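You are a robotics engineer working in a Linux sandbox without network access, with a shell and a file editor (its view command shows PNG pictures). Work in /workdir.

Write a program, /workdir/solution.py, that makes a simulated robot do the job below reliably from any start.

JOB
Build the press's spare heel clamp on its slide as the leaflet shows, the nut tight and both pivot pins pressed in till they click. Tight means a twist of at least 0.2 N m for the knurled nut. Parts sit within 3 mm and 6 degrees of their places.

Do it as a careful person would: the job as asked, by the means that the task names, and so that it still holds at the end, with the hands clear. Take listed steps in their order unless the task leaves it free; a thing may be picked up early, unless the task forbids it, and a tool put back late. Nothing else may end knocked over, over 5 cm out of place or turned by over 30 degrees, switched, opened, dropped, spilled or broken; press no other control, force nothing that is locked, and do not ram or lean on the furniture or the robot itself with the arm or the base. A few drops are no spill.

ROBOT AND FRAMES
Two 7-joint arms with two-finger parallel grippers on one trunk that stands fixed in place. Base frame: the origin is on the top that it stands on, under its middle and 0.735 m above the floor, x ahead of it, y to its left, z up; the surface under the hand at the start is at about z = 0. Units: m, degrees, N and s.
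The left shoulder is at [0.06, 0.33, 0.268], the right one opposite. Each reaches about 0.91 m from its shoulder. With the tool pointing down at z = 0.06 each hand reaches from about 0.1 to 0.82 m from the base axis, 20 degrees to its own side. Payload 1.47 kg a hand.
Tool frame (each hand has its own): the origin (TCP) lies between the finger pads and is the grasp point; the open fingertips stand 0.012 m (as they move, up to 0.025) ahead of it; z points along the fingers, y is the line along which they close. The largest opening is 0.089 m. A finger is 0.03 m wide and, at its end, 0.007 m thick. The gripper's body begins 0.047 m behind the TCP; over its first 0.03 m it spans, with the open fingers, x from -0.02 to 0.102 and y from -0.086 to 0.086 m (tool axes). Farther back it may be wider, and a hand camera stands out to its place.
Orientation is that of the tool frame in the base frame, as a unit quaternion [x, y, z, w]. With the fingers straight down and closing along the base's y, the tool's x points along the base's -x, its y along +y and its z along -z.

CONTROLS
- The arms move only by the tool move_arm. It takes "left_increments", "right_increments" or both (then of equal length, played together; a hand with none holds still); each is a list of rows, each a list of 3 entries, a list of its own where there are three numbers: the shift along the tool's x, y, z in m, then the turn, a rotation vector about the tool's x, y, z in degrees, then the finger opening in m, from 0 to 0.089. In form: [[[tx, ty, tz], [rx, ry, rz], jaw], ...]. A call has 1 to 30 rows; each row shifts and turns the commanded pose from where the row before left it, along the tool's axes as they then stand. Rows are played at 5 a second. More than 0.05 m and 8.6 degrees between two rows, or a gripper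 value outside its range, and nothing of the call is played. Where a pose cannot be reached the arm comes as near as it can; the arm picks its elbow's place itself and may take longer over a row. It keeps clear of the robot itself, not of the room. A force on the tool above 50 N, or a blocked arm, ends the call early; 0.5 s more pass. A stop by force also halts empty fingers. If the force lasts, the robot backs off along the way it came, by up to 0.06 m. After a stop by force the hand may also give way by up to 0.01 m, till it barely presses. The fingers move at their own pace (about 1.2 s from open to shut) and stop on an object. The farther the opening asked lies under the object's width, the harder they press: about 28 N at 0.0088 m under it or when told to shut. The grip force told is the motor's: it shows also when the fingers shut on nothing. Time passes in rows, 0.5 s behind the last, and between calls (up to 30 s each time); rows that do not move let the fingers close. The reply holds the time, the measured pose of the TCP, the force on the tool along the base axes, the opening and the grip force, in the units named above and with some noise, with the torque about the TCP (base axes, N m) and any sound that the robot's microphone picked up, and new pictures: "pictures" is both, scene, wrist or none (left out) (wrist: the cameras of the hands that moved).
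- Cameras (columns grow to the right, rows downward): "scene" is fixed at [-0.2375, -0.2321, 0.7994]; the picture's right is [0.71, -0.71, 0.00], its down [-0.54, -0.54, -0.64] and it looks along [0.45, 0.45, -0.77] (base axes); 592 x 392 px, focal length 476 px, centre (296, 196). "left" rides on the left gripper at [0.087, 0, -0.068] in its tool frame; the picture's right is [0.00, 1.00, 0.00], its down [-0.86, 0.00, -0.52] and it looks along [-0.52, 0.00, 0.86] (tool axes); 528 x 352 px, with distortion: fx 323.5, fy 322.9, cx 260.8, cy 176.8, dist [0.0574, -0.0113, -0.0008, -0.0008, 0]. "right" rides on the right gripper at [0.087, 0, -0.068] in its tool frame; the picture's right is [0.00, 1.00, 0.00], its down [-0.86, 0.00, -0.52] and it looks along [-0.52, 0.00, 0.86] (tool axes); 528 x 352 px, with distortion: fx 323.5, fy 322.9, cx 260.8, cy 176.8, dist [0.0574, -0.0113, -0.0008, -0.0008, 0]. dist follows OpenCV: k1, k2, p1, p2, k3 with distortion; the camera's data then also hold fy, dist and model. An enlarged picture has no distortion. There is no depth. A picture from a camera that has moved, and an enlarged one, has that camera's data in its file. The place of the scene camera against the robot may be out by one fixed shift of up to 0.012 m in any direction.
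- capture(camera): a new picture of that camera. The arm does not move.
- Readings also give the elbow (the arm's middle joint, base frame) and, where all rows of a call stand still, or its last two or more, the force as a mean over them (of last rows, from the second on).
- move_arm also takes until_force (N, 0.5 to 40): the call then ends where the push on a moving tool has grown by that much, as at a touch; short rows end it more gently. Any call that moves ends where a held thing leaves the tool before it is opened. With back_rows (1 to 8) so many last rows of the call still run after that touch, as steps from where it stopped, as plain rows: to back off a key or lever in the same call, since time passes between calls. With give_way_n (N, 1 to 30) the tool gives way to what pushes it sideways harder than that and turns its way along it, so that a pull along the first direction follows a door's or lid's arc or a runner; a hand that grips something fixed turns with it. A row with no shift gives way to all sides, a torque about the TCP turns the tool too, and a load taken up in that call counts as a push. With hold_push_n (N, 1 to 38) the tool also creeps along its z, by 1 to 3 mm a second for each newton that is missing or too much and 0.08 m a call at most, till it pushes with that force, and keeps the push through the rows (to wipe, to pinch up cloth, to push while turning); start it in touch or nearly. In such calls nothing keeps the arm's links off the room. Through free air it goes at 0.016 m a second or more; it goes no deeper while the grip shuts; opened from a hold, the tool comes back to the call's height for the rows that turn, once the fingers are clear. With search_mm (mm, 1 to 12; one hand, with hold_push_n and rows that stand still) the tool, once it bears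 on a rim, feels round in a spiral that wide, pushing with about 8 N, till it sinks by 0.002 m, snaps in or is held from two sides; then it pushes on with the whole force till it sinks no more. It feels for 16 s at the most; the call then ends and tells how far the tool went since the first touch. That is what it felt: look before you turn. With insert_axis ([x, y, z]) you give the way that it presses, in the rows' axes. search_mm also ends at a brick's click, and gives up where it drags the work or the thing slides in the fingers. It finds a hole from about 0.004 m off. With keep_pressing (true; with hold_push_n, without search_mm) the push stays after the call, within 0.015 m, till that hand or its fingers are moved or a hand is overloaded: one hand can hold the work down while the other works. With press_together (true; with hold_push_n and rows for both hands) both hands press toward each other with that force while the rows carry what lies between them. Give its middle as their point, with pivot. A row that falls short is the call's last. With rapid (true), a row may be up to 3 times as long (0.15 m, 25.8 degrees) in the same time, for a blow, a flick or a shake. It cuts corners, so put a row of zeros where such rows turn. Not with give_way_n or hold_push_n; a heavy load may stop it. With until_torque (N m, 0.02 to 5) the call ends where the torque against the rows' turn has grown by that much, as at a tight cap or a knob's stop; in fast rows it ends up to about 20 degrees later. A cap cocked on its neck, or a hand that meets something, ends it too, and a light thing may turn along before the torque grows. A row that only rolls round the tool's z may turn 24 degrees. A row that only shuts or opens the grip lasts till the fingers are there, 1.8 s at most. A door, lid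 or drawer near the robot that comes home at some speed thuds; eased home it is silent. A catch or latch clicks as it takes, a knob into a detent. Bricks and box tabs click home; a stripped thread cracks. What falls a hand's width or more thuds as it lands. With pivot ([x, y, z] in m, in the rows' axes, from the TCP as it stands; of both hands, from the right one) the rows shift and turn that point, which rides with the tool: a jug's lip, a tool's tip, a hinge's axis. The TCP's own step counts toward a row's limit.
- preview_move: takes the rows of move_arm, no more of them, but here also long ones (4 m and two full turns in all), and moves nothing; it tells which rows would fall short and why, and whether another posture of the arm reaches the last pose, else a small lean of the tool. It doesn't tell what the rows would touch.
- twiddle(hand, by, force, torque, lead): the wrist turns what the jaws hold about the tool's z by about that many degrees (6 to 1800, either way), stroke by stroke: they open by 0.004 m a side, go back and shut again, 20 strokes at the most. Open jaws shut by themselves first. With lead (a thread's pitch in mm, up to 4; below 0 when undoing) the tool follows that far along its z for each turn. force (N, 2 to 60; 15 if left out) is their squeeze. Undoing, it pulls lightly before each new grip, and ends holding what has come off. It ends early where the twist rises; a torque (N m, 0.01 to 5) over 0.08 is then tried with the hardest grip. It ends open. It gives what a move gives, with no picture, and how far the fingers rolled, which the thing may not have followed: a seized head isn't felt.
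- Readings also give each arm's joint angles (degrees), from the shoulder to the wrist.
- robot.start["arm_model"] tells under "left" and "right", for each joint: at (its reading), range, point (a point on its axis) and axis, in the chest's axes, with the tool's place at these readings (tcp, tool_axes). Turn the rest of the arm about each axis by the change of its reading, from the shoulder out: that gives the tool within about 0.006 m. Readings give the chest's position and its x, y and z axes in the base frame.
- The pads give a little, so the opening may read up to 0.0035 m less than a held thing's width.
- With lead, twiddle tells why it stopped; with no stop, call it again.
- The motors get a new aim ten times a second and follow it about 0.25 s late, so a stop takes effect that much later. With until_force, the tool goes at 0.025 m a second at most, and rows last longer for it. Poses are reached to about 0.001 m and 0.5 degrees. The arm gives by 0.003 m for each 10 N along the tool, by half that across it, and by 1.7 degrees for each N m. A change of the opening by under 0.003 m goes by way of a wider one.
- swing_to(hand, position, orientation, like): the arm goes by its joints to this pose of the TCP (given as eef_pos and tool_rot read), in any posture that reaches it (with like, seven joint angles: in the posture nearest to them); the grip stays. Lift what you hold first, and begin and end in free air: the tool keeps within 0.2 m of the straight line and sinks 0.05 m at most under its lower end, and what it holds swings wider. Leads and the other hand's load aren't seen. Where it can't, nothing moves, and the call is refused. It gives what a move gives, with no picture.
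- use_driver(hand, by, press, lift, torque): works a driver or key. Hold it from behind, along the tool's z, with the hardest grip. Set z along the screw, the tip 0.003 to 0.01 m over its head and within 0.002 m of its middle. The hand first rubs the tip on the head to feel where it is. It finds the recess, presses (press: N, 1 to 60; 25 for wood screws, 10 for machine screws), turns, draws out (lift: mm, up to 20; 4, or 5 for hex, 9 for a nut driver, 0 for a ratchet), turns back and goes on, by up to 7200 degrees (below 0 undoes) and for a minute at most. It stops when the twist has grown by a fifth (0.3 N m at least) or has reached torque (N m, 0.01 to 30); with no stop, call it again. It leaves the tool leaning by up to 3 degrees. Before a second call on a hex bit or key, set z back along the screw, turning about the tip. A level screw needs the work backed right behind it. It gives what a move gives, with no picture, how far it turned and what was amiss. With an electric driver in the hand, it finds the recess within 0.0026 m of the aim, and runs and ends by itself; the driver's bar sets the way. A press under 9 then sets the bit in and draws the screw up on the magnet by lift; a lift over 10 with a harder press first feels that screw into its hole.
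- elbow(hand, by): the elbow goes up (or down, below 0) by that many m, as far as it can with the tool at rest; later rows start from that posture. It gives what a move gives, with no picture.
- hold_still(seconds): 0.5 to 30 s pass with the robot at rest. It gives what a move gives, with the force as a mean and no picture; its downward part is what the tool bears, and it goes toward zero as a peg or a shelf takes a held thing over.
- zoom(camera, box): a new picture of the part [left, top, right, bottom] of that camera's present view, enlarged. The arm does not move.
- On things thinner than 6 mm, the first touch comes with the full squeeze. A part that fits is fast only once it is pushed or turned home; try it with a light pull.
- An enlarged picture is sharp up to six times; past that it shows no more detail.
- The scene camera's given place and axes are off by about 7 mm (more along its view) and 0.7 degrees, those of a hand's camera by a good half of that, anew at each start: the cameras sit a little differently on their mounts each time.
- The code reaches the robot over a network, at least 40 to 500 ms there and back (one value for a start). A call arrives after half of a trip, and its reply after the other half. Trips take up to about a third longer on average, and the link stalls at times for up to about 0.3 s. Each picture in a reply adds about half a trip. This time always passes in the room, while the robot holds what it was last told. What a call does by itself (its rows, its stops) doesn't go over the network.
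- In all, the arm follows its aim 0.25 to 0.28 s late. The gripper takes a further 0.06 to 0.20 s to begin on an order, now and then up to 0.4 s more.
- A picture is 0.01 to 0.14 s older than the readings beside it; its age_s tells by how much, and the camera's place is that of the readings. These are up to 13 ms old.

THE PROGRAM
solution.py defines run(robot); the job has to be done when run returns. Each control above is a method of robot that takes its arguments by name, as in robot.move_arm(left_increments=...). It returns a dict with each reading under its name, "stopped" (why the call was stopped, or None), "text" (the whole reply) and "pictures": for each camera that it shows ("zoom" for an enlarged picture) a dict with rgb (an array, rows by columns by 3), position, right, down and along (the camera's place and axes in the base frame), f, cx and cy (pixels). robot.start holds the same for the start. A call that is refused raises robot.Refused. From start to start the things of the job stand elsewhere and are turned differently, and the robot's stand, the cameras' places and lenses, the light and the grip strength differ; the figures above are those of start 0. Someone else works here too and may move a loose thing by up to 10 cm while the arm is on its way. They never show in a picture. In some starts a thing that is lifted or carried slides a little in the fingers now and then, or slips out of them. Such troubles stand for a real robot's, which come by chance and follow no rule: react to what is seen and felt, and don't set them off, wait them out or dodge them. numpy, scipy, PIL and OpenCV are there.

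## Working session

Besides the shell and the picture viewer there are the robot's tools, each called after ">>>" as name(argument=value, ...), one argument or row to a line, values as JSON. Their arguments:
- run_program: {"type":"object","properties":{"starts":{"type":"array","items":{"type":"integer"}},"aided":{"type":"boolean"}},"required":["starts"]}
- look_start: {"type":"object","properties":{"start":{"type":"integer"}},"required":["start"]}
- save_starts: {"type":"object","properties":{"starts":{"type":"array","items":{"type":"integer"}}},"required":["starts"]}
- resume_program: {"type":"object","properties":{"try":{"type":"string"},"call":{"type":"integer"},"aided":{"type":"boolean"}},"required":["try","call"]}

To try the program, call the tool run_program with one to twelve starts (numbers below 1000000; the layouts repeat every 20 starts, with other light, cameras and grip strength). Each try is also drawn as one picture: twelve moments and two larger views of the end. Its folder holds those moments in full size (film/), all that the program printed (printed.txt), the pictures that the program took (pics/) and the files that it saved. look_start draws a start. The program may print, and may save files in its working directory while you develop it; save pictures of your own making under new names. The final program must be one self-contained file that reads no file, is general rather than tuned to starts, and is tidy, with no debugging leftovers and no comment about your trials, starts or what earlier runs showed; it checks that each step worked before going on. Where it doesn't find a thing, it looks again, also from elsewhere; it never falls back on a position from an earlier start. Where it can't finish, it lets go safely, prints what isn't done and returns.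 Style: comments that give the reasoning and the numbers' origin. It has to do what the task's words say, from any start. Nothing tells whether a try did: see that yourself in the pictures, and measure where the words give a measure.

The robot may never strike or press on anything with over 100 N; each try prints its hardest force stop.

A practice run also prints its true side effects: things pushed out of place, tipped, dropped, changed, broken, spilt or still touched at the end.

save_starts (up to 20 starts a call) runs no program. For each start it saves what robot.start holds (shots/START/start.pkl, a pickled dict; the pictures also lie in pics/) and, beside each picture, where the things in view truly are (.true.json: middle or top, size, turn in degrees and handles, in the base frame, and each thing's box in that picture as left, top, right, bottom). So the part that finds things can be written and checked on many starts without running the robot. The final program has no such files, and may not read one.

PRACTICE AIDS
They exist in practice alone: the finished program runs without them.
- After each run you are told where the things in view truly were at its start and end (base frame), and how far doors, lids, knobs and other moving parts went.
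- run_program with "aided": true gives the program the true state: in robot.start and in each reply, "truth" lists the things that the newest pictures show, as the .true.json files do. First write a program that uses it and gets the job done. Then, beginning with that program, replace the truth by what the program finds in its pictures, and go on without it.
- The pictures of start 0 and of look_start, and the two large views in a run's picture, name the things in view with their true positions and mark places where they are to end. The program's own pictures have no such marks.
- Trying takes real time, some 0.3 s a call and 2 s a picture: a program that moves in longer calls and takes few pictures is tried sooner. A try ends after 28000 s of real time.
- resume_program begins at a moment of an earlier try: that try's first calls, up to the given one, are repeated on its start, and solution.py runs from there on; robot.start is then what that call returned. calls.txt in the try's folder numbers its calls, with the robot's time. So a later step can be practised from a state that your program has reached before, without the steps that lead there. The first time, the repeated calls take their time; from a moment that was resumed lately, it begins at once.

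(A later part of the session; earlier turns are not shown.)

```bash
cd /workdir && cat src/g_job.py src/y_run.py src/z_dev.py; cat dev.py sm.sh build.sh
```

```text
# ---------------------------------------------------------------- the job

HIGH = 330  # a TCP this high clears the leaflet, the tallest thing on the bench
ALL_ROUND = unit(np.array([d for d in itertools.product((-1.0, 0.0, 1.0), repeat=3) if any(d)]))
# In the slide's frame: the wall, and the back of the bench beside the work, where things may be as tall as the leaflet.
BACK_WALL = Solid(100).prism(rounded(505, 1500, -1500, 1500, 1), 0, 2000).prism(rounded(240, 505, -1500, -330, 1), 0, 265)


class Workplace:
    """Both hands and what they know of the bench: getting about, and finding things."""

    def __init__(self, robot):
        self.robot = robot
        self.hands = [Hand(robot, "left"), Hand(robot, "right")]
        self.bench = Bench()
        self.slide = None

    # -- getting about

    def collides(self, hand, joints, T, load=None, but=(), alone=False):
        """Would the arm meet the other arm or the room? With T, the gripper and its load are tested too."""
        other = self.hands[hand is self.hands[0]]
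        balls, radii = hand.linkage.balls(joints), Linkage.RADII
        if not alone and (norm(balls[:, None] - other.linkage.balls(other.joints)) < radii[:, None] + radii + 15).any():
            return True
        points = (balls[:9, None] + radii[:9, None, None] * ALL_ROUND).reshape(-1, 3)
        if T is not None:
            own = hand_points(round(max(hand.jaw, hand.width)), 5)
            points = np.vstack([points, carry(T, own if load is None else np.vstack([own, load])) - (0, 0, 10)])
        return self.bench.touches(points, but, berth=13)  # half the step between the poses tested along a path

    def follow(self, hand, joints, poses, strict, gripper=True, load=None, but=(), alone=False):
        """The posture at the end of the poses, or None if the arm would not get there freely.

        At a joint's end the robot swings the elbow in a way that is hard to foretell; `strict` rules that out."""
        strict = strict and not hand.linkage.at_limit(joints)
        leaving = self.collides(hand, joints, None, alone=alone)  # a posture may begin within the safety margins
        for T in poses:
            joints = hand.linkage.step_to(joints, T)
            if joints is None or (strict and hand.linkage.at_limit(joints)):
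                return None
            if not self.collides(hand, joints, T if gripper else None, load, but, alone):
                leaving = False
            elif not leaving or T is poses[min(2, len(poses) - 1)]:
                return None
        return joints

    def route(self, hand, joints, start, goal, strict, load=None, but=(), alone=False):
        """Corners of a free way up, across and down to the goal, no higher than needed, and the posture there.

        `load` holds a carried part's points in the tool frame."""
        hang = 0 if load is None else max(0, load[:, 2].max() - 25)
        # At 95 the fingertips pass over the other things on the bench, which stand up to 60 tall.
        lowest = 95 + hang if norm(goal[:2, 3] - start[:2, 3]) > 30 else 0
        for height in sorted({max(h, min(start[2, 3], goal[2, 3])) for h in (lowest, 115 + hang, 170 + hang, 250, HIGH + hang)}):
            above_start, above_goal = (flat(z=max(0, height - T[2, 3])) @ T for T in (start, goal))
            corners, posture = [start], joints
            for corner, across in ((above_start, False), (above_goal, True), (goal, False)):
                if posture is not None and not np.allclose(corners[-1], corner):
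                    posture = self.follow(hand, posture, hand.sweep(corners[-1], corner, 25, 14), strict, across, load, but, alone)
                    corners.append(corner)
            if posture is not None:
                return corners[1:] or [goal], posture
        return None, None

    def try_travel(self, hand, goal, strict=True, load=None, but=()):
        corners, _ = self.route(hand, hand.joints, hand.aim, goal, strict, load, but)
        if corners is None or not hand.reaches(corners):
            return False
        hand.parked = False
        step = 40 if load is None else 22  # a carried part is moved gently
        hand.play([T for a, b in zip([hand.aim] + corners, corners) for T in hand.sweep(a, b, step)] + [goal])
        return True

    def travel(self, hand, goal, load=None, but=()):
        if not any(self.try_travel(hand, goal, strict, load, but) for strict in (True, False)):
            _dump(self, side=hand.side, goal=goal, load=load, but=but)  #D
            raise Setback(f"the {hand.side} hand has no free way")

    def raise_elbow(self, hand):
        """The elbow drifts sideways from move to move; this brings it back up."""
        postures = list(itertools.takewhile(lambda q: not self.collides(hand, q, None), hand.linkage.raising_elbow(hand.joints)))
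        if len(postures) > 7:
            rise = hand.linkage.elbow_height(postures[-1]) - hand.linkage.elbow_height(postures[0])
            with contextlib.suppress(self.robot.Refused):
                hand.read(self.robot.elbow(hand=hand.side, by=round(rise / 1000, 4)))
                hand.reset_aim()

    def park(self, hand):
        """Moves the hand up and to its own side, well clear of the other hand's work."""
        work = np.array([carry(self.slide, (x, y, 0))[:2] for x in (-100, 130) for y in (-230, 0, 200, 400)])
        toward, outward = hand.polar(self.slide @ downward())[0], np.sign(hand.shoulder[1])
        twist = np.clip(hand.polar(hand.aim)[3], -100, 100)
        spots = [hand.from_polar([toward + outward * turn, 410, HIGH, twist, 0, 0]) for turn in range(40, 141, 10)]
        spots.sort(key=lambda T: abs(hand.polar(T)[0] - toward) - min(400, norm(work - T[:2, 3]).min()))
        any(self.try_travel(hand, spot, strict) for strict in (True, False) for spot in spots if abs(hand.polar(spot)[0]) < 110)
        hand.parked = True

    def take_turn(self, hand):
        for other in self.hands:
            if other is not hand and not other.parked and self.slide is not None:
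                self.park(other)

    def look_at(self, point, distance, hands=None, slant=10, twist=None, aside=0):
        """Points a hand camera at the point, about `slant` off the vertical, and returns the hand and its picture."""
        choices = []
        for hand in hands or self.hands:
            now = hand.polar(hand.aim)
            for yaw, off in itertools.product(range(0, 360, 20), (0, 15, 31)):
                T = downward(yaw=yaw) @ pose(turn=(0, 31 - off, 0))
                T[:3, 3] = point - carry(T @ CAMERA_MOUNT, (aside, 0, distance))
                turn = abs(hand.polar(T)[3] - now[3]) / 200 if twist is None else abs(hand.polar(T)[3] - twist) / 25
                # A wrist high over the shoulder throws the elbow far out behind it.
                cramped = max(0, 300 - norm((carry(T, (0, 0, -247)) - hand.shoulder)[:2])) / 100
                choices.append((hand.strain(T) + abs(off - slant) / 25 + turn + cramped + 0.5 * hand.parked, hand, T))
        choices = [c for c in sorted(choices, key=lambda c: c[0])[:30] if c[0] < np.inf]
        for strict in (True, False):
            for _, hand, T in choices:
                if not self.bench.touches(carry(T, hand_points(89, 9))):
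                    self.take_turn(hand)
                    if self.try_travel(hand, T, strict):
                        return hand, hand.look()
        raise Setback("no camera can get to see that spot")

    # -- finding the fixed things

    def find_slide(self):
        """The scene camera suggests places; a hand camera, kept above the leaflet's height, makes sure."""
        for hand in self.hands:
            hand.rise(max(0, HIGH - hand.T[2, 3]), 40)
        lies = turned(flat())
        scene = View(self.robot.start["pictures"]["scene"])
        spots = [carry(T, (33, 0, 18)) for _, T in find(SLIDE, "slate", lies, scene)]
        spots += [np.array([300.0, y, 18]) for y in (100, -350, 400, -120, -600)]
        seen = []
        for spot in spots:
            if any(norm(spot - old) < 100 for old in seen) or spot[0] < 120:
                continue
            seen.append(spot)
            with contextlib.suppress(Setback):
                for _ in range(2):
                    _, view = self.look_at(spot, 440, slant=0)
                    found = find(SLIDE, "slate", lies, view)
                    if not found:
                        break
                    score, T = found[0]
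                    if score > 0.62:
                        self.set_slide(T)
                        return [view, scene]
                    spot = carry(T, (33, 0, 18))
        raise Setback("the slide was not found")

    def set_slide(self, T):
        self.slide = T
        self.bench.things.update(slide=(SLIDE, T), wall=(BACK_WALL, T))

    def find_leaflet(self, view):
        """Places the leaflet by its dark pictures of the finished clamp (43 up, 76 ahead, 101 aside) and its lines."""
        dark = cv2.morphologyEx(view.mask("black").astype(np.uint8), cv2.MORPH_CLOSE, np.ones((5, 5)))
        dark = cv2.morphologyEx(dark, cv2.MORPH_OPEN, np.ones((7, 7)))
        red, green, found = view.mask("red"), view.mask("green"), [(0, None)]
        for contour in cv2.findContours(dark, cv2.RETR_EXTERNAL, cv2.CHAIN_APPROX_SIMPLE)[0]:
            inside = cv2.fillConvexPoly(np.zeros_like(dark), cv2.convexHull(contour), 1) > 0
            centre = view.on_level(np.argwhere(inside).mean(0)[::-1], 43)
            if 700 < inside.sum() / view.scale(centre) ** 2 < 8000 and min(red[inside].mean(), green[inside].mean()) > 0.01:
                for aside, yaw in itertools.product((-101, 101), range(-30, 31, 6)):
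                    T = flat(*centre[:2], 0, yaw_of(self.slide) + yaw) @ flat(76, aside)
                    T = fit(LEAFLET_GRID, T, [view], (12, 9, 6, 4, 3, 2), (50, 50, 5, 1, 1, 30))
                    found.append((support(LEAFLET_GRID, T, view, pixels=1.8), T))
        score, T = max(found, key=lambda entry: entry[0])
        print('leaflet', round(score, 2), T is not None and xyy(T))  #D
        if score > 0.6:
            self.bench.things["leaflet"] = (LEAFLET, T @ flat(-10) @ LEAFLET_UPRIGHT)  # 10 nearer, to be safe
        return score > 0.6

    def calibrate(self, hand):
        """Finds how the camera really sits on the hand, and where the slide is, from five views round it.

        The slide lies now left, now right in the picture: that tells the camera's roll from the slide's heading."""
        views = []
        twists = [95, 40, 0, -40, -95][::1 if hand.polar(hand.aim)[3] > 0 else -1]
        for twist, distance, slant, aside in zip(twists, (270, 300, 200, 300, 250), (31, 15, 31, 15, 25), (70, -100, 0, 100, -60)):
            with contextlib.suppress(Setback):
                views.append(self.look_at(carry(self.slide, (30, 0, 18)), distance, [hand], slant, twist, aside)[1])
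        others = self.bench.around("slide")
        T = fit(SLIDE, self.slide, views, (9, 7, 5, 4, 3, 2, 1.5, 1, 0.8, 0.8), others=others, mount=True)
        if len(views) < 3 or np.median([support(SLIDE, T, view, others) for view in views]) < 0.5:
            raise Setback(f"the {hand.side} camera's views of the slide do not agree")
        hand.mount_error = inv(views[0].stated) @ views[0].camera
        self.set_slide(flat(*T[:2, 3], 0, yaw_of(T)))
def run(robot):
    job = Assembly(robot)
    to_do = list(job.parts)
    try:
        job.survey()
        while to_do:
            print('==', to_do[0].name, _NOW[0])  #D
            job.fit_part(to_do[0])
            to_do.pop(0)
    except (Setback, Stuck) as trouble:
        print(f"Stopped: {trouble}. Not done: {', '.join(part.name for part in to_do)}.")
    else:
        print("The heel clamp is built.")
import pickle as _pk, traceback as _tb
np.set_printoptions(suppress=True,linewidth=200,precision=1)
def xyy(T): return f'({T[0,3]:.1f},{T[1,3]:.1f},{T[2,3]:.1f},{yaw_of(T):.1f}'+(f',tilt{tilt_of(T):.0f})' if tilt_of(T)>2 else ')')
def short(r):
    return ' | '.join(l.split('; the commanded')[0] for l in r['text'].split('\n') if not any(l.startswith(k) for k in ('left', 'right', 'chest', 't:')))
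_LOG=[]; _STATES=[]; _NOW=[0]
_look=Hand.look
def _look2(self,at=None):
    v=_look(self,at); v.k=len(_LOG)
    _LOG.append(dict(side=self.side,who=[f.name for f in _tb.extract_stack()[-4:-1]],pic=dict(rgb=cv2.imencode('.png',v.rgb)[1],f=v.f,cx=v.centre[0],cy=v.centre[1],position=v.stated[:3,3]/1000,right=v.stated[:3,0],down=v.stated[:3,1],along=v.stated[:3,2]),mount=self.mount_error,tool=self.T,width=self.width,t=_NOW[0],items=[]))
    return v
Hand.look=_look2
def _mark(view,name,T):
    if hasattr(view,'k') and T is not None: _LOG[view.k]['items'].append((name,T))
def _dump(w,**kw):
    _STATES.append(dict(t=_NOW[0],slide=w.slide,things={n:T for n,(s,T) in w.bench.things.items()},hands=[{k:getattr(h,k) for k in ('T','aim','joints','jaw','width','parked','mount_error')} for h in w.hands],**kw)); print('  STATE',len(_STATES)-1)
class _Spy:
    def __init__(s,r): s._r=r; s._f=open('trace.txt','w'); s._n=0
    def __getattr__(s,k):
        a=getattr(s._r,k)
        if k in('start','Refused'): return a
        def call(**kw):
            s._n+=1; who='<'.join(f.name for f in _tb.extract_stack()[-2:-5:-1])
            try: r=a(**kw)
            except s._r.Refused as e:
                s._f.write(f'{s._n} {k} {who} REFUSED {e}\n'); raise
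            _NOW[0]=r.get('t',_NOW[0])
            side='left' if 'left_increments' in kw or 'left' in (kw.get('hand'),kw.get('camera')) else 'right'
            o={x:y for x,y in kw.items() if 'incr' not in x and x not in('hand','camera','box','insert_axis')}
            if side+'_eef_pos' in r and k!='zoom':
                s._f.write(f"{s._n} t{r['t']} {side[0]} {who} {o or ''} p{1000*np.array(r[side+'_eef_pos'])} F{r[side+'_wrist_force']} M{r[side+'_moment']} w{1000*r[side+'_width']:.1f} q{np.array(r[side+'_joint angles']).round().astype(int)} {short(r)}\n")
                if 'sound' in r['text'] or 'click' in r['text'] or 'thud' in r['text'] or 'crack' in r['text']: print('  SOUND',short(r)[:150],[x for x in r if 'sound' in x or 'hear' in x])
            else: s._f.write(f"{s._n} {k} {side[0]} {who} {r['text'][:300] if k!='zoom' and 'every row is in reach' not in r['text'] else len(_LOG)}\n")
            s._f.flush(); return r
        return call
_run=run
def run(robot):
    import sys,io
    out=sys.stdout; sys.stdout=open('dbg.txt','w')
    try: _run(_Spy(robot))
    except Exception:
        _tb.print_exc(file=sys.stdout); out.write('CRASH '+_tb.format_exc()[-100:])
    finally:
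        sys.stdout.close(); sys.stdout=out; _pk.dump(_LOG,open('log.pkl','wb')); _pk.dump(_STATES,open('states.pkl','wb'))
import pickle,json,time,glob,sys
from types import SimpleNamespace
for f in sorted(glob.glob('/workdir/src/[a-y]_*.py')): exec(compile(open(f).read(),f,'exec'))
from sheet import sheet
np.set_printoptions(suppress=True,linewidth=200,precision=2)
def xyy(T): return f'({T[0,3]:.1f},{T[1,3]:.1f},{T[2,3]:.1f},{yaw_of(T):.1f})'
def overlay(view,items,im=None):
    im=view.rgb[...,::-1].copy() if im is None else im
    for S,T in items:
        f=match_edges(S,T,view,.6)
        if f is None: continue
        for p,g in zip(f.pixels,(f.contrast>0)&(abs(f.offsets)<max(.8,.35*f.scale))): cv2.circle(im,tuple(((p-.5)*16).astype(int)),14,(0,255,0) if g else (255,0,255),-1,cv2.LINE_AA,4)
    return im
def truth(i):
    T={}
    for c in ('scene','left','right'):
        for t in json.load(open(f'/workdir/shots/{i%20}/pics/000_{c}.true.json'))['things']: T[(t['name'],tuple(t['centre']))]=t
    return list(T.values())
def load(run,start=''):
    L=pickle.load(open(glob.glob(f'/workdir/runs/{run:03d}_start{start if start!="" else "*"}/log.pkl')[0],'rb')); V=[]
    for l in L:
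        l['pic']['rgb']=cv2.imdecode(l['pic']['rgb'],1); v=View(l['pic'],None if l['mount'] is None or np.allclose(l['mount'],np.eye(4)) else l['mount'],l['tool'],l['width']); v.l=l; V.append(v)
    return V
SOL={p.name:p.solid for p in clamp_parts()}; SOL['slide']=SLIDE; SOL['pin block']=PIN_BLOCK
def show(run,start,ks=None,cols=3,scale=1,out='/workdir/pics/a.png',plain=False):
    V=load(run,start); ims=[]
    for k in (range(len(V)) if ks is None else ks):
        v=V[k]; im=overlay(v,[] if plain else [(SOL[n],T) for n,T in v.l.get('items',[])])
        cv2.putText(im,f"{k%len(V)} {v.l['who'][-1]} t{v.l['t']:.0f}",(4,14),0,.5,(255,255,0),1); ims.append(im)
    sheet(ims,cols,out,scale=scale)
def index(run,start): print(' '.join(f"{k}:{v.l['who'][-1]}@{v.l['t']:.0f}" for k,v in enumerate(load(run,start))))
def crop(v,S,T,at,h,k=None):
    p=v.project(np.array(at,float)); s=v.scale(np.array(at,float)); r=h*s; k=176/r
    M=np.array([[k,0,264-k*p[0]+.5*k-.5],[0,k,176-k*p[1]+.5*k-.5]]); im=cv2.warpAffine(v.rgb[...,::-1],M,(528,352),flags=cv2.INTER_CUBIC); im=np.clip(im*1.5,0,255).astype(np.uint8)
    pts,_=S.edges(carry(inv(T),v.eye))
    for q in v.project(carry(T,pts)): cv2.circle(im,tuple((((q-p)*k+(264,176)-.5)*16).astype(int)),12,(0,255,0),-1,cv2.LINE_AA,4)
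    return im
def _mark(*a): pass
def _dump(*a,**k): pass
_NOW=[0]
def state(run,start,k=0):
    s=pickle.load(open(f'/workdir/runs/{run:03d}_start{start}/states.pkl','rb'))[k]
    w=Assembly(SimpleNamespace(start=pickle.load(open(f'/workdir/shots/{start%20}/start.pkl','rb'))))
    w.slide=s['slide']; S=dict(SOL,leaflet=LEAFLET,wall=BACK_WALL,**{p.name:p.solid for p in w.parts})
    for n,T in s['things'].items():
        if n in S: w.bench.things[n]=(S[n],T)
    for h,d in zip(w.hands,s['hands']): h.__dict__.update(d)
    return w,s
#!/bin/bash
# sm.sh RUN : short summary per start
for d in /workdir/runs/$(printf %03d $1)_start*; do echo "## $(basename $d): $(grep '^==' $d/dbg.txt | tail -1)"; grep -v '^  \|^==\|^leaflet\|^SETB\|^$\|^Traceback\|^During' $d/dbg.txt | uniq -c | cut -c6-150; grep -A1 '^  File' $d/dbg.txt | tail -2 | cut -c1-150; done
#!/bin/bash
# build.sh [dev]
cd /workdir; python3 - "$1" <<'P'
import glob,sys
fs=sorted(glob.glob('src/[a-y]_*.py'))+(['src/z_dev.py'] if sys.argv[1] else [])
if sys.argv[1] not in ('','dev'): fs.append(sys.argv[1])
s='\n\n\n'.join(open(f).read().strip('\n') for f in fs)+'\n'
if not sys.argv[1]: s=''.join(l for l in s.splitlines(True) if not l.rstrip().endswith('#D'))
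compile(s,'solution.py','exec'); open('solution.py','w').write(s)
P
```

```bash
cd /workdir && cat src/a_geom.py src/b_solid.py src/c_models.py
```

```text
import contextlib
import dataclasses
import functools
import itertools
from types import SimpleNamespace

import cv2
import numpy as np
from scipy.spatial.transform import Rotation


# ---------------------------------------------------------------- poses

def pose(at=(0, 0, 0), turn=(0, 0, 0)):
    """4 x 4 pose from a position and a rotation vector."""
    T = np.eye(4)
    T[:3, :3] = cv2.Rodrigues(np.radians(np.asarray(turn, float)))[0]
    T[:3, 3] = at
    return T


def flat(x=0.0, y=0.0, z=0.0, yaw=0.0):
    return pose((x, y, z), (0, 0, yaw))


def downward(x=0.0, y=0.0, z=0.0, yaw=0.0):
    """Tool pose with the fingers straight down and the camera's side toward yaw."""
    return flat(x, y, z, yaw) @ np.diag([1.0, -1.0, -1.0, 1.0])


def inv(T):
    return np.linalg.inv(T)


def carry(T, points):
    return np.asarray(points, float) @ T[:3, :3].T + T[:3, 3]


def turn_of(T):
    return Rotation.from_matrix(T[:3, :3]).as_rotvec(degrees=True)


def yaw_of(T):
    return np.degrees(np.arctan2(T[1, 0] - T[0, 1], T[0, 0] + T[1, 1]))


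def tilt_of(T):
    return np.degrees(np.arccos(np.clip(T[2, 2], -1, 1)))


def levelled(T, z):
    return flat(*T[:2, 3], z, yaw_of(T))


def wrap(angle):
    return (angle + 180) % 360 - 180


def norm(v):
    return np.linalg.norm(v, axis=-1)


def unit(v):
    return v / np.maximum(norm(v), 1e-9)[..., None]


def arc(x, y, r, start, end, count):
    a = np.radians(np.linspace(start, end, count))
    return np.c_[x + r * np.cos(a), y + r * np.sin(a)]


def rounded(x0, x1, y0, y1, r):
    """Outline of a rectangle with round corners."""
    return np.vstack([arc(x1 - r, y1 - r, r, 0, 90, 7), arc(x0 + r, y1 - r, r, 90, 180, 7),
                      arc(x0 + r, y0 + r, r, 180, 270, 7), arc(x1 - r, y0 + r, r, 270, 360, 7)])
# ---------------------------------------------------------------- shapes

class Solid:
    """A part as a union of upright prisms and turned bodies, less its bores.

    It gives the edges that a camera should see and tells what it hides."""

    def __init__(self, spacing):
        self.spacing = spacing  # between the points sampled along an edge
        self.cells = min(5, 20 / spacing)  # raster cells per mm in a prism's inside test
        self.prisms, self.bodies, self.bores = [], [], []
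        self.points, self.tangents, self.faint = np.zeros((0, 3)), np.zeros((0, 3)), []

    def _add_edge(self, outline, z, spacing):
        loop = np.vstack([outline, outline[:1]])
        steps = np.diff(loop, axis=0)
        run = np.r_[0, np.cumsum(norm(steps))]
        count = max(8, int(run[-1] / spacing))
        at = (np.arange(count) + 0.5) * run[-1] / count
        k = np.searchsorted(run, at) - 1
        along = unit(steps[k])
        xy = loop[k] + along * (at - run[k])[:, None]
        self.points = np.vstack([self.points, np.c_[xy, np.full(count, z)]])
        self.tangents = np.vstack([self.tangents, np.c_[along, np.zeros(count)]])

    def _add_circle(self, x, y, r, z):
        self._add_edge(arc(x, y, r, 0, 358, 180), z, min(self.spacing, r / 3))

    def prism(self, outline, z0, z1):
        outline = np.asarray(outline, float)
        corner = outline.min(0) - 3 / self.cells
        cells = (outline - corner) * self.cells
        raster = np.zeros(np.ceil(cells.max(0)[::-1] + 3).astype(int), np.uint8)
        cv2.fillPoly(raster, [np.round(cells).astype(np.int32)], 1)
        self.prisms.append((outline, z0, z1, corner, cv2.erode(raster, None) > 0))
        self._add_edge(outline, z1, self.spacing)
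        self._add_edge(outline, z0, 2.5 * self.spacing)  # a foot blurs into its shadow: fewer samples
        return self

    def body(self, x, y, profile, faint=()):
        """Turned body from (radius, z) pairs, z rising; the corners listed as `faint` show only in its outline."""
        self.bodies.append((np.array([x, y], float), np.array(profile, float)))
        for k, (r, z) in enumerate(profile):
            first = len(self.points)
            self._add_circle(x, y, r, z)
            if k in faint:
                self.faint += range(first, len(self.points))
        return self

    def bore(self, x, y, r, z0, z1):
        self.bores.append((np.array([x, y], float), r, z0, z1))
        self._add_circle(x, y, r, z1)
        return self

    def printed(self, start, end):
        """A line printed on the surface."""
        start, end = np.asarray(start, float), np.asarray(end, float)
        points = np.linspace(start, end, int(norm(end - start) / self.spacing))
        self.points = np.vstack([self.points, points])
        self.tangents = np.vstack([self.tangents, np.tile(unit(end - start), (len(points), 1))])

    def bounds(self):
        corners = [np.r_[xy, z] for outline, z0, z1, _, _ in self.prisms for xy in outline for z in (z0, z1)]
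        corners += [np.r_[centre + side * r, z] for centre, profile in self.bodies for r, z in profile for side in (-1, 1)]
        return np.min(corners, axis=0), np.max(corners, axis=0)

    def contains(self, points):
        xy, z = points[..., :2], points[..., 2]
        inside = np.zeros(z.shape, bool)
        for _, z0, z1, corner, raster in self.prisms:
            level = (z > z0) & (z < z1)
            cell = np.clip(np.round((xy[level] - corner) * self.cells).astype(int), 0, np.array(raster.shape[::-1]) - 1)
            inside[level] |= raster[cell[:, 1], cell[:, 0]]
        for centre, profile in self.bodies:
            level = (z > profile[0, 1]) & (z < profile[-1, 1])
            inside[level] |= norm(xy[level] - centre) < np.interp(z[level], profile[:, 1], profile[:, 0]) - 0.15
        for centre, r, z0, z1 in self.bores:
            inside[inside] = (norm(xy[inside] - centre) > r + 0.15) | (z[inside] < z0) | (z[inside] > z1)
        return inside

    def hides(self, points, eye):
        """Which of the points this solid hides from the eye (all in its own frame)."""
        steps = np.r_[0.5, 1, 1.7, np.arange(2.5, 20, 1.5), np.arange(20, 80, 3.0)]
        return self.contains(points[:, None] + unit(eye - points)[:, None] * steps[:, None]).any(1)

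    def edges(self, eye):
        """Points and tangents of the edges in sight of the eye, with the turned bodies' flanks."""
        points, tangents = [self.points], [self.tangents]
        for centre, profile in self.bodies:
            to_eye = eye[:2] - centre
            for (r0, z0), (r1, z1) in zip(profile[:-1], profile[1:]):
                if r0 != r1 or z1 - z0 < 3 or norm(to_eye) < 2 * r0:
                    continue
                z = np.arange(z0 + 1, z1 - 0.5, min(self.spacing, 1.5))
                for side in (-1, 1):
                    a = np.arctan2(to_eye[1], to_eye[0]) + side * np.arccos(r0 / norm(to_eye))
                    xy = centre + r0 * np.array([np.cos(a), np.sin(a)])
                    points.append(np.c_[np.tile(xy, (len(z), 1)), z])
                    tangents.append(np.tile([0.0, 0.0, 1.0], (len(z), 1)))
        points, tangents = np.vstack(points), np.vstack(tangents)
        seen = ~self.hides(points, eye)
        seen[self.faint] &= ~self.hides(points[self.faint], 2 * points[self.faint] - eye)
        return points[seen], tangents[seen]

    def patches(self):
        """Flat or convex pieces of the surface, as corner points, that together fill the silhouette."""
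        pieces = []
        for outline, z0, z1, _, _ in self.prisms[:1]:  # further prisms are fittings of another colour
            outline = cv2.approxPolyDP(outline.astype(np.float32), 0.5, True)[:, 0]
            foot, top = (np.c_[outline, np.full(len(outline), z)] for z in (z0, z1))
            pieces += [(foot, False), (top, False)]
            pieces += [(np.array([foot[k - 1], foot[k], top[k], top[k - 1]]), False) for k in range(len(top))]
        for centre, profile in [] if self.prisms else self.bodies:
            rims = [np.c_[arc(*centre, r, 0, 345, 24), np.full(24, z)] for r, z in profile]
            pieces += [(np.vstack(pair), True) for pair in zip(rims[:-1], rims[1:])]
        return pieces
# All sizes below were measured on the parts with the hand cameras.

def make_slide():
    """Origin: on the bench, on the axis of the boss; x points to the threaded stud."""
    slide = Solid(4).prism(rounded(-62, 128, -98, 98, 10), 0, 18)
    slide.body(0, 0, [(10, 18), (10, 26)]).bore(0, 0, 5.1, 2, 26)
    slide.body(71, 0, [(3.85, 18), (3.85, 42), (3, 44)], faint=[1])
    for side in (-1, 1):
        slide.bore(20, side * 68, 4.25, 2, 18)
        slide.body(-14, side * 66, [(4, 18), (4, 25.5), (1.9, 28.7)], faint=[1])
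        slide.prism([(56, side * 18.6), (88, side * 18.6), (88, side * 22.6), (56, side * 22.6)], 18, 25)
        for x in (-52.2, 117.8):
            slide.body(x, side * 88, [(3.8, 18), (3.8, 20.7)], faint=[0])
    return slide


def make_band():
    """Origin: under the hole in the tab; the open end points to -x."""
    wall = np.vstack([[(-113, -41)], arc(-61, 0, 41, -90, 90, 37), [(-113, 41), (-113, 34.1)],
                      arc(-61, 0, 31.1, 90, -90, 37), [(-113, -34.1)]])
    return Solid(2).prism(wall, 0, 36).prism(rounded(-27, 16.8, -15.8, 15.8, 4), 0, 10).bore(0, 0, 4.8, -1, 10)


def make_arm(side):
    """Origin: under the pivot hole. The green arm (side -1) mirrors the red one."""
    outline = np.array([(-62, -25.7), (-60, -2), (-46, 10), (0, 15), (16, 11), (94, 3), (99, -2), (99, -10),
                        (94, -15), (16, -13), (-38, -14), (-44, -25.7)]) * (1, side)
    arm = Solid(2).prism(outline, 0, 12).bore(0, 0, 4.5, -1, 12).bore(-34, -2 * side, 4.65, -1, 12)
    return arm.body(88, -6 * side, [(4, 12), (4, 23.5), (1.7, 26.7)], faint=[1])


def make_leaflet_grid():
    """The lines between the leaflet's pictures, on its sloping face."""
    def on_face(y, up):
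        return -97 + 0.443 * up, y, 0.895 * up

    grid = Solid(6)
    for up in (5, 98, 183):
        grid.printed(on_face(-203, up), on_face(203, up))
    for y, up in ((-203, 5), (-101, 98), (0, 5), (101, 98), (203, 5)):
        grid.printed(on_face(y, up), on_face(y, 183))
    return grid


SLIDE = make_slide()
BAND = make_band()
RING = Solid(1.5).body(0, 0, [(17.95, 0), (17.95, 12)]).bore(0, 0, 10.5, -1, 12)
NUT = Solid(1.2).body(0, 0, [(9, 0), (9, 4), (13.6, 6), (13.6, 16.3), (12.25, 18)], faint=[0, 1]).bore(0, 0, 4.4, -1, 18)
TIE_BAR = Solid(2).prism(rounded(-74, 74, -10, 10, 9.99), 0, 10).bore(62, 0, 4.9, -1, 10).bore(-62, 0, 4.9, -1, 10)
# A pin's origin lies under its collar.
LAST_PIN = Solid(1.2).body(0, 0, [(3, -24), (4.8, -21), (4.8, -0.01), (14, 0), (14, 10.5), (12.8, 12), (5, 12.01),
                                  (5, 40.2), (2.5, 44)], faint=[1, 2, 7])
PIVOT_PIN = Solid(1).body(0, 0, [(2.2, -24), (4, -21), (4, -0.01), (9, 0), (9, 2), (7.4, 2.01), (7.4, 12.7),
                                 (9, 12.71), (9, 15.2), (8.5, 16)], faint=[1, 2, 5, 6, 8])
PIN_BLOCK = Solid(3).prism(rounded(-75, 75, -22, 22, 4), 0, 28)
BLOCK_TOP = 28

# What the hands must keep off. The leaflet is a wedge on its side: x runs from its front to its back.
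LEAFLET = Solid(50).prism([(-97, 0), (97, 0), (48, 265), (34, 265)], -210, 210)
LEAFLET_UPRIGHT = pose(turn=(90, 0, 0))
LEAFLET_GRID = make_leaflet_grid()
TRUNK = Solid(50).prism(rounded(-115, 68, -28, 28, 5), 70, 115).body(0, 0, [(48, 0), (48, 75), (21, 76), (21, 400)])
ARM_BASE = Solid(50).body(0, 0, [(65, 0), (65, 12), (48, 13), (48, 200)])
SHOULDER = {"left": np.array([60, 330, 268.0]), "right": np.array([60, -330, 268.0])}


def fingertip(width):
    """How far the fingertips stand ahead of the TCP: they swing on links as the jaws move."""
    return np.interp(width, [0, 20, 36, 60, 75, 89], [24.4, 25.2, 24.6, 21.3, 17.6, 12.5])


def hand_boxes(width):
    """The gripper as boxes (x0, x1, y0, y1, z0, z1) in the tool frame, the fingers first."""
    tip, half = fingertip(width), width / 2
    finger = [(-15, 15, half, half + 7.3, tip - 42, tip),             # pad plate
              (-7.5, 7.5, half + 7, half + 13.5, tip - 42, tip - 11),  # bar on its back
              (-14, 14, half + 3, half + 18, -47, tip - 40)]           # knuckle
    link = [(-7, 7, half + 18, half + 32, -60, tip - 48), (-7, 7, half + 32, min(half + 55, 86), -75, tip - 57)]
    pairs = [b for x0, x1, y0, y1, z0, z1 in finger + link for b in ((x0, x1, y0, y1, z0, z1), (x0, x1, -y1, -y0, z0, z1))]
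    return pairs + [(-30, 30, -54, 54, -90, -45), (-50, 50, -54, 54, -190, -90), (60, 110, -16, 16, -110, -62)]
```

```bash
cd /workdir && cat src/d_vision.py
```

```text
# ---------------------------------------------------------------- seeing

# Hue range (degrees), saturation range and brightness range (bench = 1) once the bench is balanced to BENCH_TINT.
BENCH_TINT = np.array([1.0, 0.93, 0.79], np.float32)
COLOURS = {
    "red": [((-25, 11), (0.36, 1), (0.12, 9))],
    "orange": [((10, 33), (0.62, 1), (0.12, 9))],
    "brass": [((29, 75), (0.48, 1), (0.2, 9)),
              ((35, 90), (0.25, 1), (1.15, 9)), ((0, 360), (0, 1), (1.33, 9))],  # where it glints
    "wood": [((20, 44), (0.36, 0.8), (0.25, 9))],
    "green": [((85, 175), (0.25, 1), (0.08, 9))],
    "slate": [((170, 280), (0.04, 0.6), (0.12, 0.95))],
    "black": [((0, 360), (0, 1), (0, 0.48))],
    "steel": [((0, 360), (0, 0.12), (0.3, 9))],
}


class View:
    """One undistorted picture with its camera; for a hand camera also the tool's pose and the fingers' mask."""

    def __init__(self, picture, mount_error=None, tool=None, width=None):
        self.rgb = np.ascontiguousarray(picture["rgb"])
        self.size = np.array(self.rgb.shape[1::-1])
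        self.f, self.centre = picture["f"], np.array([picture["cx"], picture["cy"]])
        self.stated = pose(1000 * np.array(picture["position"]))
        self.stated[:3, :3] = Rotation.from_matrix(np.c_[picture["right"], picture["down"], picture["along"]]).as_matrix()
        self.calibrated = mount_error is not None
        self.camera = self.stated @ mount_error if self.calibrated else self.stated
        self.tool = tool
        self.tones = 16 * np.sqrt(self.rgb.astype(np.float32) + 4)  # the root lifts edges between dark faces
        self.fingers = np.zeros(self.rgb.shape[:2], np.uint8)
        for x0, x1, y0, y1, z0, z1 in [] if tool is None else hand_boxes(width)[:6]:
            corners = list(itertools.product((x0 - 1, x1 + 1), (y0 - 0.7, y1 + 0.7), (z0, z1 + 1)))
            cv2.fillConvexPoly(self.fingers, cv2.convexHull(self.project(carry(tool, corners)).astype(np.int32)), 1)
        self._hsv = None

    @property
    def eye(self):
        return self.camera[:3, 3]

    def project(self, points, camera=None):
        camera = self.camera if camera is None else camera
        local = (np.asarray(points, float) - camera[:3, 3]) @ camera[:3, :3]
        return local[..., :2] / np.maximum(local[..., 2:], 1) * self.f + self.centre

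    def on_level(self, pixel, z):
        """Where the pixel's ray meets the height z (far off if it does not point down)."""
        ray = self.camera[:3, :3] @ np.r_[(np.asarray(pixel) - self.centre) / self.f, 1]
        return self.eye + ray * (z - self.eye[2]) / min(ray[2], -0.01)

    def scale(self, point):
        """Pixels per mm at a point."""
        return self.f / max((point - self.eye) @ self.camera[:3, 2], 1)

    def shows(self, pixels):
        cell = np.clip(pixels, 0, self.size - 1).astype(int)
        return ((pixels > 2) & (pixels < self.size - 2)).all(-1) & (self.fingers[cell[..., 1], cell[..., 0]] == 0)

    def mask(self, colour):
        if self._hsv is None:
            smooth = cv2.GaussianBlur(self.rgb, (0, 0), 0.8).astype(np.float32)
            raw = cv2.cvtColor(smooth, cv2.COLOR_RGB2HSV)
            bench = (raw[..., 0] > 15) & (raw[..., 0] < 90) & (raw[..., 1] > 0.08) & (raw[..., 1] < 0.42) & (raw[..., 2] > 60)
            tint = np.median(smooth[bench], axis=0) if bench.mean() > 0.05 else 160 * BENCH_TINT
            self._hsv = cv2.cvtColor(smooth * (BENCH_TINT / tint), cv2.COLOR_RGB2HSV)
        h, s, v = cv2.split(self._hsv)
        return (self.fingers == 0) & np.any([((h - h0) % 360 <= h1 - h0) & (s >= s0) & (s <= s1) & (v >= v0) & (v <= v1)
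                                             for (h0, h1), (s0, s1), (v0, v1) in COLOURS[colour]], axis=0)

    def nearest_edges(self, pixels, normals, reach):
        """Offset along each normal to the likeliest edge within reach (pixels), and that edge's contrast."""
        steps = np.arange(-np.ceil(reach) - 2, np.ceil(reach) + 2.1, 0.5)
        line = pixels[:, None] + normals[:, None] * steps[:, None] - 0.5
        aside = 1.2 * normals[:, None, ::-1] * (1, -1)
        profile = sum(cv2.remap(self.tones, (line + k * aside).astype(np.float32), None, cv2.INTER_LINEAR,
                                borderMode=cv2.BORDER_REPLICATE) for k in (-1, 0, 1)) / 3
        contrast, steps = norm(profile[:, 4:] - profile[:, :-4]), steps[3:-3]
        before, here, after = contrast[:, :-2], contrast[:, 1:-1], contrast[:, 2:]
        peaks = here * ((here > before) & (here >= after) & (here > EDGE_CONTRAST))
        best = np.arange(len(pixels)), (np.sqrt(peaks) * np.exp(-(steps / reach) ** 2)).argmax(1)
        bend = np.minimum(before[best] - 2 * here[best] + after[best], -1e-6)
        return steps[best[1]] + np.clip(0.25 * (before[best] - after[best]) / bend, -0.5, 0.5), peaks[best]


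EDGE_CONTRAST = 8  # about three times the cameras' grain on the scale of View.tones
# How far a fit may stray from its first guess: shifts along, then turns about the axes of the frame it works in.
ON_BENCH = (50, 50, 0.3, 0.1, 0.1, 30)
ON_BENCH_ROUGHLY = (50, 50, 1.5, 0.3, 0.3, 30)  # takes up the error of a camera that is not calibrated
IN_JAWS = (3, 0.5, 3, 0.5, 5, 3)


def match_edges(solid, T, view, reach, others=()):
    """The solid's edge points in sight, their pixels and normals, and the picture's edges next to them."""
    points, tangents = solid.edges(carry(inv(T), view.eye))
    world = carry(T, points)
    keep = view.shows(view.project(world))
    for other, place in others:
        keep[keep] = ~other.hides(carry(inv(place), world[keep]), carry(inv(place), view.eye))
    if keep.sum() < 8:
        return None
    points, pixels = points[keep], view.project(world[keep])
    normals = unit(view.project(carry(T, points + 0.1 * tangents[keep])) - pixels)[:, ::-1] * (1, -1)
    scale = view.scale(world[keep].mean(0))
    offsets, contrast = view.nearest_edges(pixels, normals, max(2, reach * scale))
    return SimpleNamespace(points=points, pixels=pixels, normals=normals, offsets=offsets, contrast=contrast,
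                           scale=scale, view=view, share=keep.mean())


def support(solid, T, view, others=(), pixels=0.8):
    """The share of the solid's visible edges that the picture bears out."""
    found = match_edges(solid, T, view, 0.6, others)
    if found is None:
        return 0.0
    close = (found.contrast > 0) & (np.abs(found.offsets) < max(pixels, 0.35 * found.scale))
    return close.mean() * min(1, found.share / 0.3)


def fit(solid, T, views, reaches, freedom=ON_BENCH, axes=None, others=(), mount=False, anchor=None):
    """Moves the pose T till the solid's edges lie on those of the pictures (robust Gauss-Newton).

    The steps are taken in the frame `axes`, and `freedom` counts from `anchor`. With `mount`, the camera's place on
    the hand is fitted as well and the views are updated."""
    anchor = T if anchor is None else anchor
    axes = pose(carry(anchor, solid.points.mean(0))) if axes is None else axes
    first, cameras = inv(axes) @ anchor, [view.camera for view in views]
    stiffness = 1 / np.array(tuple(freedom) + (MOUNT_FREEDOM if mount else ())) ** 2
    start = inv(axes) @ T @ inv(first)
    state = np.r_[start[:3, 3], turn_of(start), np.zeros(len(stiffness) - 6)]

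    def placed(x):
        return axes @ pose(x[:3], x[3:6]) @ first

    def camera_of(x, k):
        return cameras[k] @ pose(x[6:9], x[9:]) if mount else cameras[k]

    for reach in reaches:
        rows, misses, weights = [], [], []
        for k, view in enumerate(views):
            found = match_edges(solid, placed(state), view, reach, others)
            if found is None:
                continue
            moved = [view.project(carry(placed(x), found.points), camera_of(x, k)) for x in state + 0.01 * np.eye(len(state))]
            rows.append(((np.array(moved) - found.pixels) * found.normals).sum(2).T / (0.01 * found.scale))
            misses.append(found.offsets / found.scale)
            weights.append(np.minimum(found.contrast / 40, 1))
        if not rows:
            break
        rows, misses, weights = np.vstack(rows), np.concatenate(misses), np.concatenate(weights)
        step = np.zeros(len(state))
        for spread in reach * np.linspace(1, 0.3, 5):
            # Neighbouring samples err alike, so each counts as no better than about half the reach.
            w = weights / (1 + ((misses - rows @ step) / spread) ** 2) ** 2 / (0.5 * reach) ** 2
            step = np.linalg.solve(rows.T @ (rows * w[:, None]) + np.diag(stiffness), rows.T @ (w * misses) - stiffness * state)
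        state += step
        for k, view in enumerate(views):
            view.camera = camera_of(state, k)
    return placed(state)


MOUNT_FREEDOM = (4, 4, 4, 0.5, 0.5, 0.5)  # the stated error of a hand camera


def best_first(scored):
    return sorted(scored, key=lambda entry: -entry[0])


def cheapest_first(priced):
    return sorted(priced, key=lambda entry: entry[0])


def refine(solid, T, view, freedom=ON_BENCH, axes=None, others=(), nudges=(1.3,)):
    """The best (support, pose) of several fits begun round T: a single fit may catch on a neighbouring edge."""
    up, side = view.camera[:3, 1], view.camera[:3, 0]
    if freedom[2] < 1:
        up = unit(up * (1, 1, 0))
    rough = fit(solid, T, [view], (3, 2, 1.5, 1), freedom, axes, others)
    starts = [T, rough] + [pose(sign * nudge * way) @ rough for nudge in nudges for sign in (-1, 1) for way in (up, side)]
    fits = [fit(solid, start, [view], (0.9, 0.6, 0.45), freedom, axes, others, anchor=T) for start in starts]
    return best_first((support(solid, T, view, others), T) for T in fits)[0]


def silhouette(pieces, T, view, shrink):
    """The pieces drawn at the pose T in a picture shrunk by that factor, and the drawing's corner in it."""
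    pixels = view.project(carry(T, np.vstack([corners for corners, _ in pieces]))) * shrink
    corner = np.floor(pixels.min(0)).astype(int) - 4
    drawing = np.zeros(np.minimum(np.ceil(pixels.max(0)).astype(int) + 4 - corner, 600)[::-1], np.uint8)
    ends = np.cumsum([len(corners) for corners, _ in pieces])
    for polygon, (_, convex) in zip(np.split(((pixels - corner - 0.5) * 8).astype(np.int32), ends), pieces):
        cv2.fillPoly(drawing, [cv2.convexHull(polygon) if convex else polygon], 1, shift=3)
    return drawing.astype(np.float32), corner


def find(solid, colour, lies, view, near=None, within=np.inf, others=()):
    """Places where the picture shows the solid, best first, as (score, pose).

    `lies` are its possible attitudes on the bench. Their silhouettes are slid over each patch of the solid's
    colour; the best matches are then fitted to the edges, and the score joins colour and edges."""
    middle = (solid.points.min(0) + solid.points.max(0)) / 2
    length = np.ptp(solid.points, axis=0).max()
    height = carry(lies[0], middle)[2]
    scale = view.scale(view.on_level(view.size / 2, height) if near is None else np.r_[near[:2], height])
    shrink = min(1, 70 / (length * scale))
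    span = length * scale * shrink
    coloured = cv2.resize(view.mask(colour).astype(np.float32), None, fx=shrink, fy=shrink, interpolation=cv2.INTER_AREA)
    hidden = cv2.resize(view.fingers.astype(np.float32), coloured.shape[::-1], interpolation=cv2.INTER_AREA)
    pad, slack = 700, int(0.4 * span) + 2
    padded = np.pad(coloured + 0.3 * hidden, pad, constant_values=0.3)  # what is out of sight may be either
    density = cv2.GaussianBlur(coloured, (0, 0), max(1, span / 5), borderType=cv2.BORDER_CONSTANT)
    apart = np.ones((2 * int(span / 4) + 3,) * 2, np.uint8)
    rows, columns = np.nonzero((density == cv2.dilate(density, apart)) & (density > 0.08))
    seeds = [view.on_level((np.array([columns[k], rows[k]]) + 0.5) / shrink, height)
             for k in np.argsort(-density[rows, columns])[:100]]
    seeds = [s for s in seeds if norm(s[:2]) < 1100 and (near is None or norm(s[:2] - near[:2]) < within + length / 2)]
    pieces = solid.patches()

    def slid(T):
        drawing, corner = silhouette(pieces, T, view, shrink)
        left, top = np.clip(corner + pad - slack, 0, None)
        window = padded[top:top + drawing.shape[0] + 2 * slack, left:left + drawing.shape[1] + 2 * slack]
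        if window.shape != (drawing.shape[0] + 2 * slack, drawing.shape[1] + 2 * slack):
            return 0, T
        rim = cv2.dilate(drawing, np.ones((7, 7))) - drawing
        likeness = cv2.matchTemplate(window, drawing / max(drawing.sum(), 1) - rim / max(rim.sum(), 1), cv2.TM_CCORR)
        _, best, _, shift = cv2.minMaxLoc(likeness)
        centre = carry(T, middle)
        return best, pose(view.on_level(view.project(centre) + (np.array(shift) - slack) / shrink, centre[2]) - centre) @ T

    guesses = best_first(slid(pose(np.r_[(seed - carry(lie, middle))[:2], 0]) @ lie) for seed in seeds[:16] for lie in lies)
    guesses = best_first(slid(slid(T)[1]) for _, T in guesses[:40])  # from near by, a shift changes the silhouette
    reaches = np.array([5, 4, 3, 2, 1.2, 0.8]) * (1 if length > 100 else 0.6)
    tried, results = [], []
    for likeness, T in guesses:
        if likeness < max(0.3, 0.6 * guesses[0][0]) or len(tried) == 8:
            break
        if all(norm(turn_of(inv(T) @ old)) > 25 or norm(carry(T, middle) - carry(old, middle)) > length / 4 for old in tried):
            tried.append(T)
            T = fit(solid, T, [view], reaches, ON_BENCH if view.calibrated else ON_BENCH_ROUGHLY, others=others)
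            results.append((0.75 * support(solid, T, view, others) + 0.25 * likeness, T))
    return best_first(results)


def turned(lie, period=360, step=8):
    """One attitude at every heading."""
    return [flat(yaw=yaw) @ lie for yaw in np.arange(0, period, step)]
```

```bash
cd /workdir && for s in 4 7; do echo "## $s"; sed -n '/== knurled/,$p' runs/018_start$s/dbg.txt | cut -c1-170 | head -40; done
```

```text
## 4
== knurled nut 125.2
  choose right 1.28 1.28 True [array([ -2., 391.,  29.,   2.,   0.,   0.]), array([ 38., 334.,  57.,   7.,   0.,   0.])]
  sight 17 knurled nut 0.8 (455.7,-343.0,0.3,-7.1)
  grip 27.6 miss [ 0.4  0.2 -1.1] [ 0.  -0.3 -0.5]
  held 18 0.91 [ 1.6 -0.3 -2.8] [-0.1 -0.1  0.1] 27.6
  down [ 0.4  0.2 10.3] [0.  0.7 0.6]
  check 19 knurled nut 0.92 (0.6,-0.0,10.1,0.0)
  choose right 0.06 0.06 True [array([ 38., 334.,  57.,   7.,   0.,   0.])]
  check 20 knurled nut 0.93 (0.8,0.1,8.8,0.0)
  check 21 knurled nut 0.9 (0.6,0.2,6.9,0.0)
  check 22 knurled nut 0.96 (0.8,0.2,5.5,-0.0)
  check 23 knurled nut 0.9 (0.8,0.3,3.4,0.0)
  check 24 knurled nut 0.94 (0.6,0.5,2.9,-0.0)
  check 25 knurled nut 0.92 (0.6,0.2,2.5,0.0)
  check 26 knurled nut 0.95 (0.7,0.4,2.7,0.0)
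  check 27 knurled nut 0.96 (0.6,0.4,2.8,0.0)
  check 28 knurled nut 0.94 (0.5,0.4,2.5,0.0)
  check 29 knurled nut 0.92 (0.6,0.5,2.8,0.0)
  check 30 knurled nut 0.92 (0.8,0.3,2.8,0.0)
  check 31 knurled nut 0.92 (0.7,0.2,2.8,0.0)
knurled nut: it does not run down and get tight
SETBACK 634.1 [ 322.1 -123.5   65.5]
  choose right 0.06 0.06 True [array([ 38., 334.,  57.,   7.,   0.,   0.])]
  check 32 knurled nut 0.36 (0.0,0.1,12.4,-0.0)
knurled nut: it does not sit in its place
SETBACK 678.5 [ 322.1 -123.5   65.5]
  choose right 0.06 0.06 True [array([ 38., 334.,  57.,   7.,   0.,   0.])]
  check 33 knurled nut 0.35 (0.0,-0.1,12.4,-0.0)
knurled nut: it does not sit in its place
SETBACK 722.9 [ 322.1 -123.5   65.5]
  choose right 0.06 0.06 True [array([ 38., 334.,  57.,   7.,   0.,   0.])]
  check 34 knurled nut 0.34 (0.1,-0.0,12.4,-0.0)
knurled nut: it does not sit in its place
SETBACK 768.1 [ 322.1 -123.5   65.5]
  choose right 0.06 0.06 True [array([ 38., 334.,  57.,   7.,   0.,   0.])]
  check 35 knurled nut 0.35 (0.1,-0.0,12.4,-0.0)
knurled nut: it does not sit in its place
SETBACK 813.8 [ 322.1 -123.5   65.5]
  choose right 0.06 0.06 True [array([ 38., 334.,  57.,   7.,   0.,   0.])]
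  check 36 knurled nut 0.35 (0.1,0.1,12.3,-0.0)
## 7
== knurled nut 154.8
  choose left 1.46 1.46 True [array([ 16., 377.,  29.,  -6.,   0.,   0.]), array([ -1., 276.,  57., -43.,   0.,   0.])]
  sight 17 knurled nut 0.89 (421.9,430.3,0.2,-8.3)
  grip 26.9 miss [-0.4 -0.6 -0.6] [ 0.3 -0.3  0.8]
  held 18 0.98 [ 0.  -0.5 -1.8] [-0.   0.6 -0.2] 26.9
  down [-0.2 -0.2  9.6] [-0.6  0.1  0. ]
  check 19 knurled nut 0.92 (-0.5,-0.1,9.6,-0.0)
  choose left 0.15 0.15 True [array([ -1., 276.,  57., -43.,   0.,   0.])]
  check 20 knurled nut 0.94 (-0.6,0.0,7.4,0.0)
  check 21 knurled nut 0.93 (-0.5,-0.1,5.6,-0.0)
  check 22 knurled nut 0.93 (-0.6,0.0,4.2,0.0)
  check 23 knurled nut 0.92 (-0.5,-0.1,2.4,0.0)
  check 24 knurled nut 0.91 (-0.4,-0.3,1.6,0.0)
  check 25 knurled nut 0.93 (-0.2,-0.3,1.3,-0.0)
  check 26 knurled nut 0.94 (-0.3,-0.1,1.3,0.0)
  check 27 knurled nut 0.93 (-0.3,0.1,1.3,0.0)
  check 28 knurled nut 0.93 (-0.2,-0.4,1.5,0.0)
  check 29 knurled nut 0.92 (-0.3,0.1,1.5,0.0)
  check 30 knurled nut 0.92 (-0.3,-0.2,1.6,0.0)
  check 31 knurled nut 0.93 (-0.3,-0.2,1.5,0.0)
  tight False [ 0.  -0.   0.2]
  tight False [-0.   0.   0.2]
  tight False [-0.1  0.1  0.2]
  tight False [-0.1  0.1  0.1]
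  tight False [-0.  -0.   0.1]
  tight False [ 0. -0.  0.]
  tight False [-0.  0.  0.]
  tight False [0.  0.1 0.1]
  tight False [ 0.  -0.  -0.1]
  tight False [-0.1  0.1  0. ]
  tight False [-0.  -0.1 -0. ]
  tight False [-0.  0. -0.]
  tight False [-0.  0. -0.]
  tight False [-0.   0.  -0.1]
knurled nut: it does not run down and get tight
SETBACK 667.6 [334.9 322.5  65.3]
  choose left 0.15 0.15 True [array([ -1., 276.,  57., -43.,   0.,   0.])]
  check 32 knurled nut 0.34 (0.1,0.0,10.9,0.0)
knurled nut: it does not sit in its place
SETBACK 713.6 [334.9 322.5  65.3]
```

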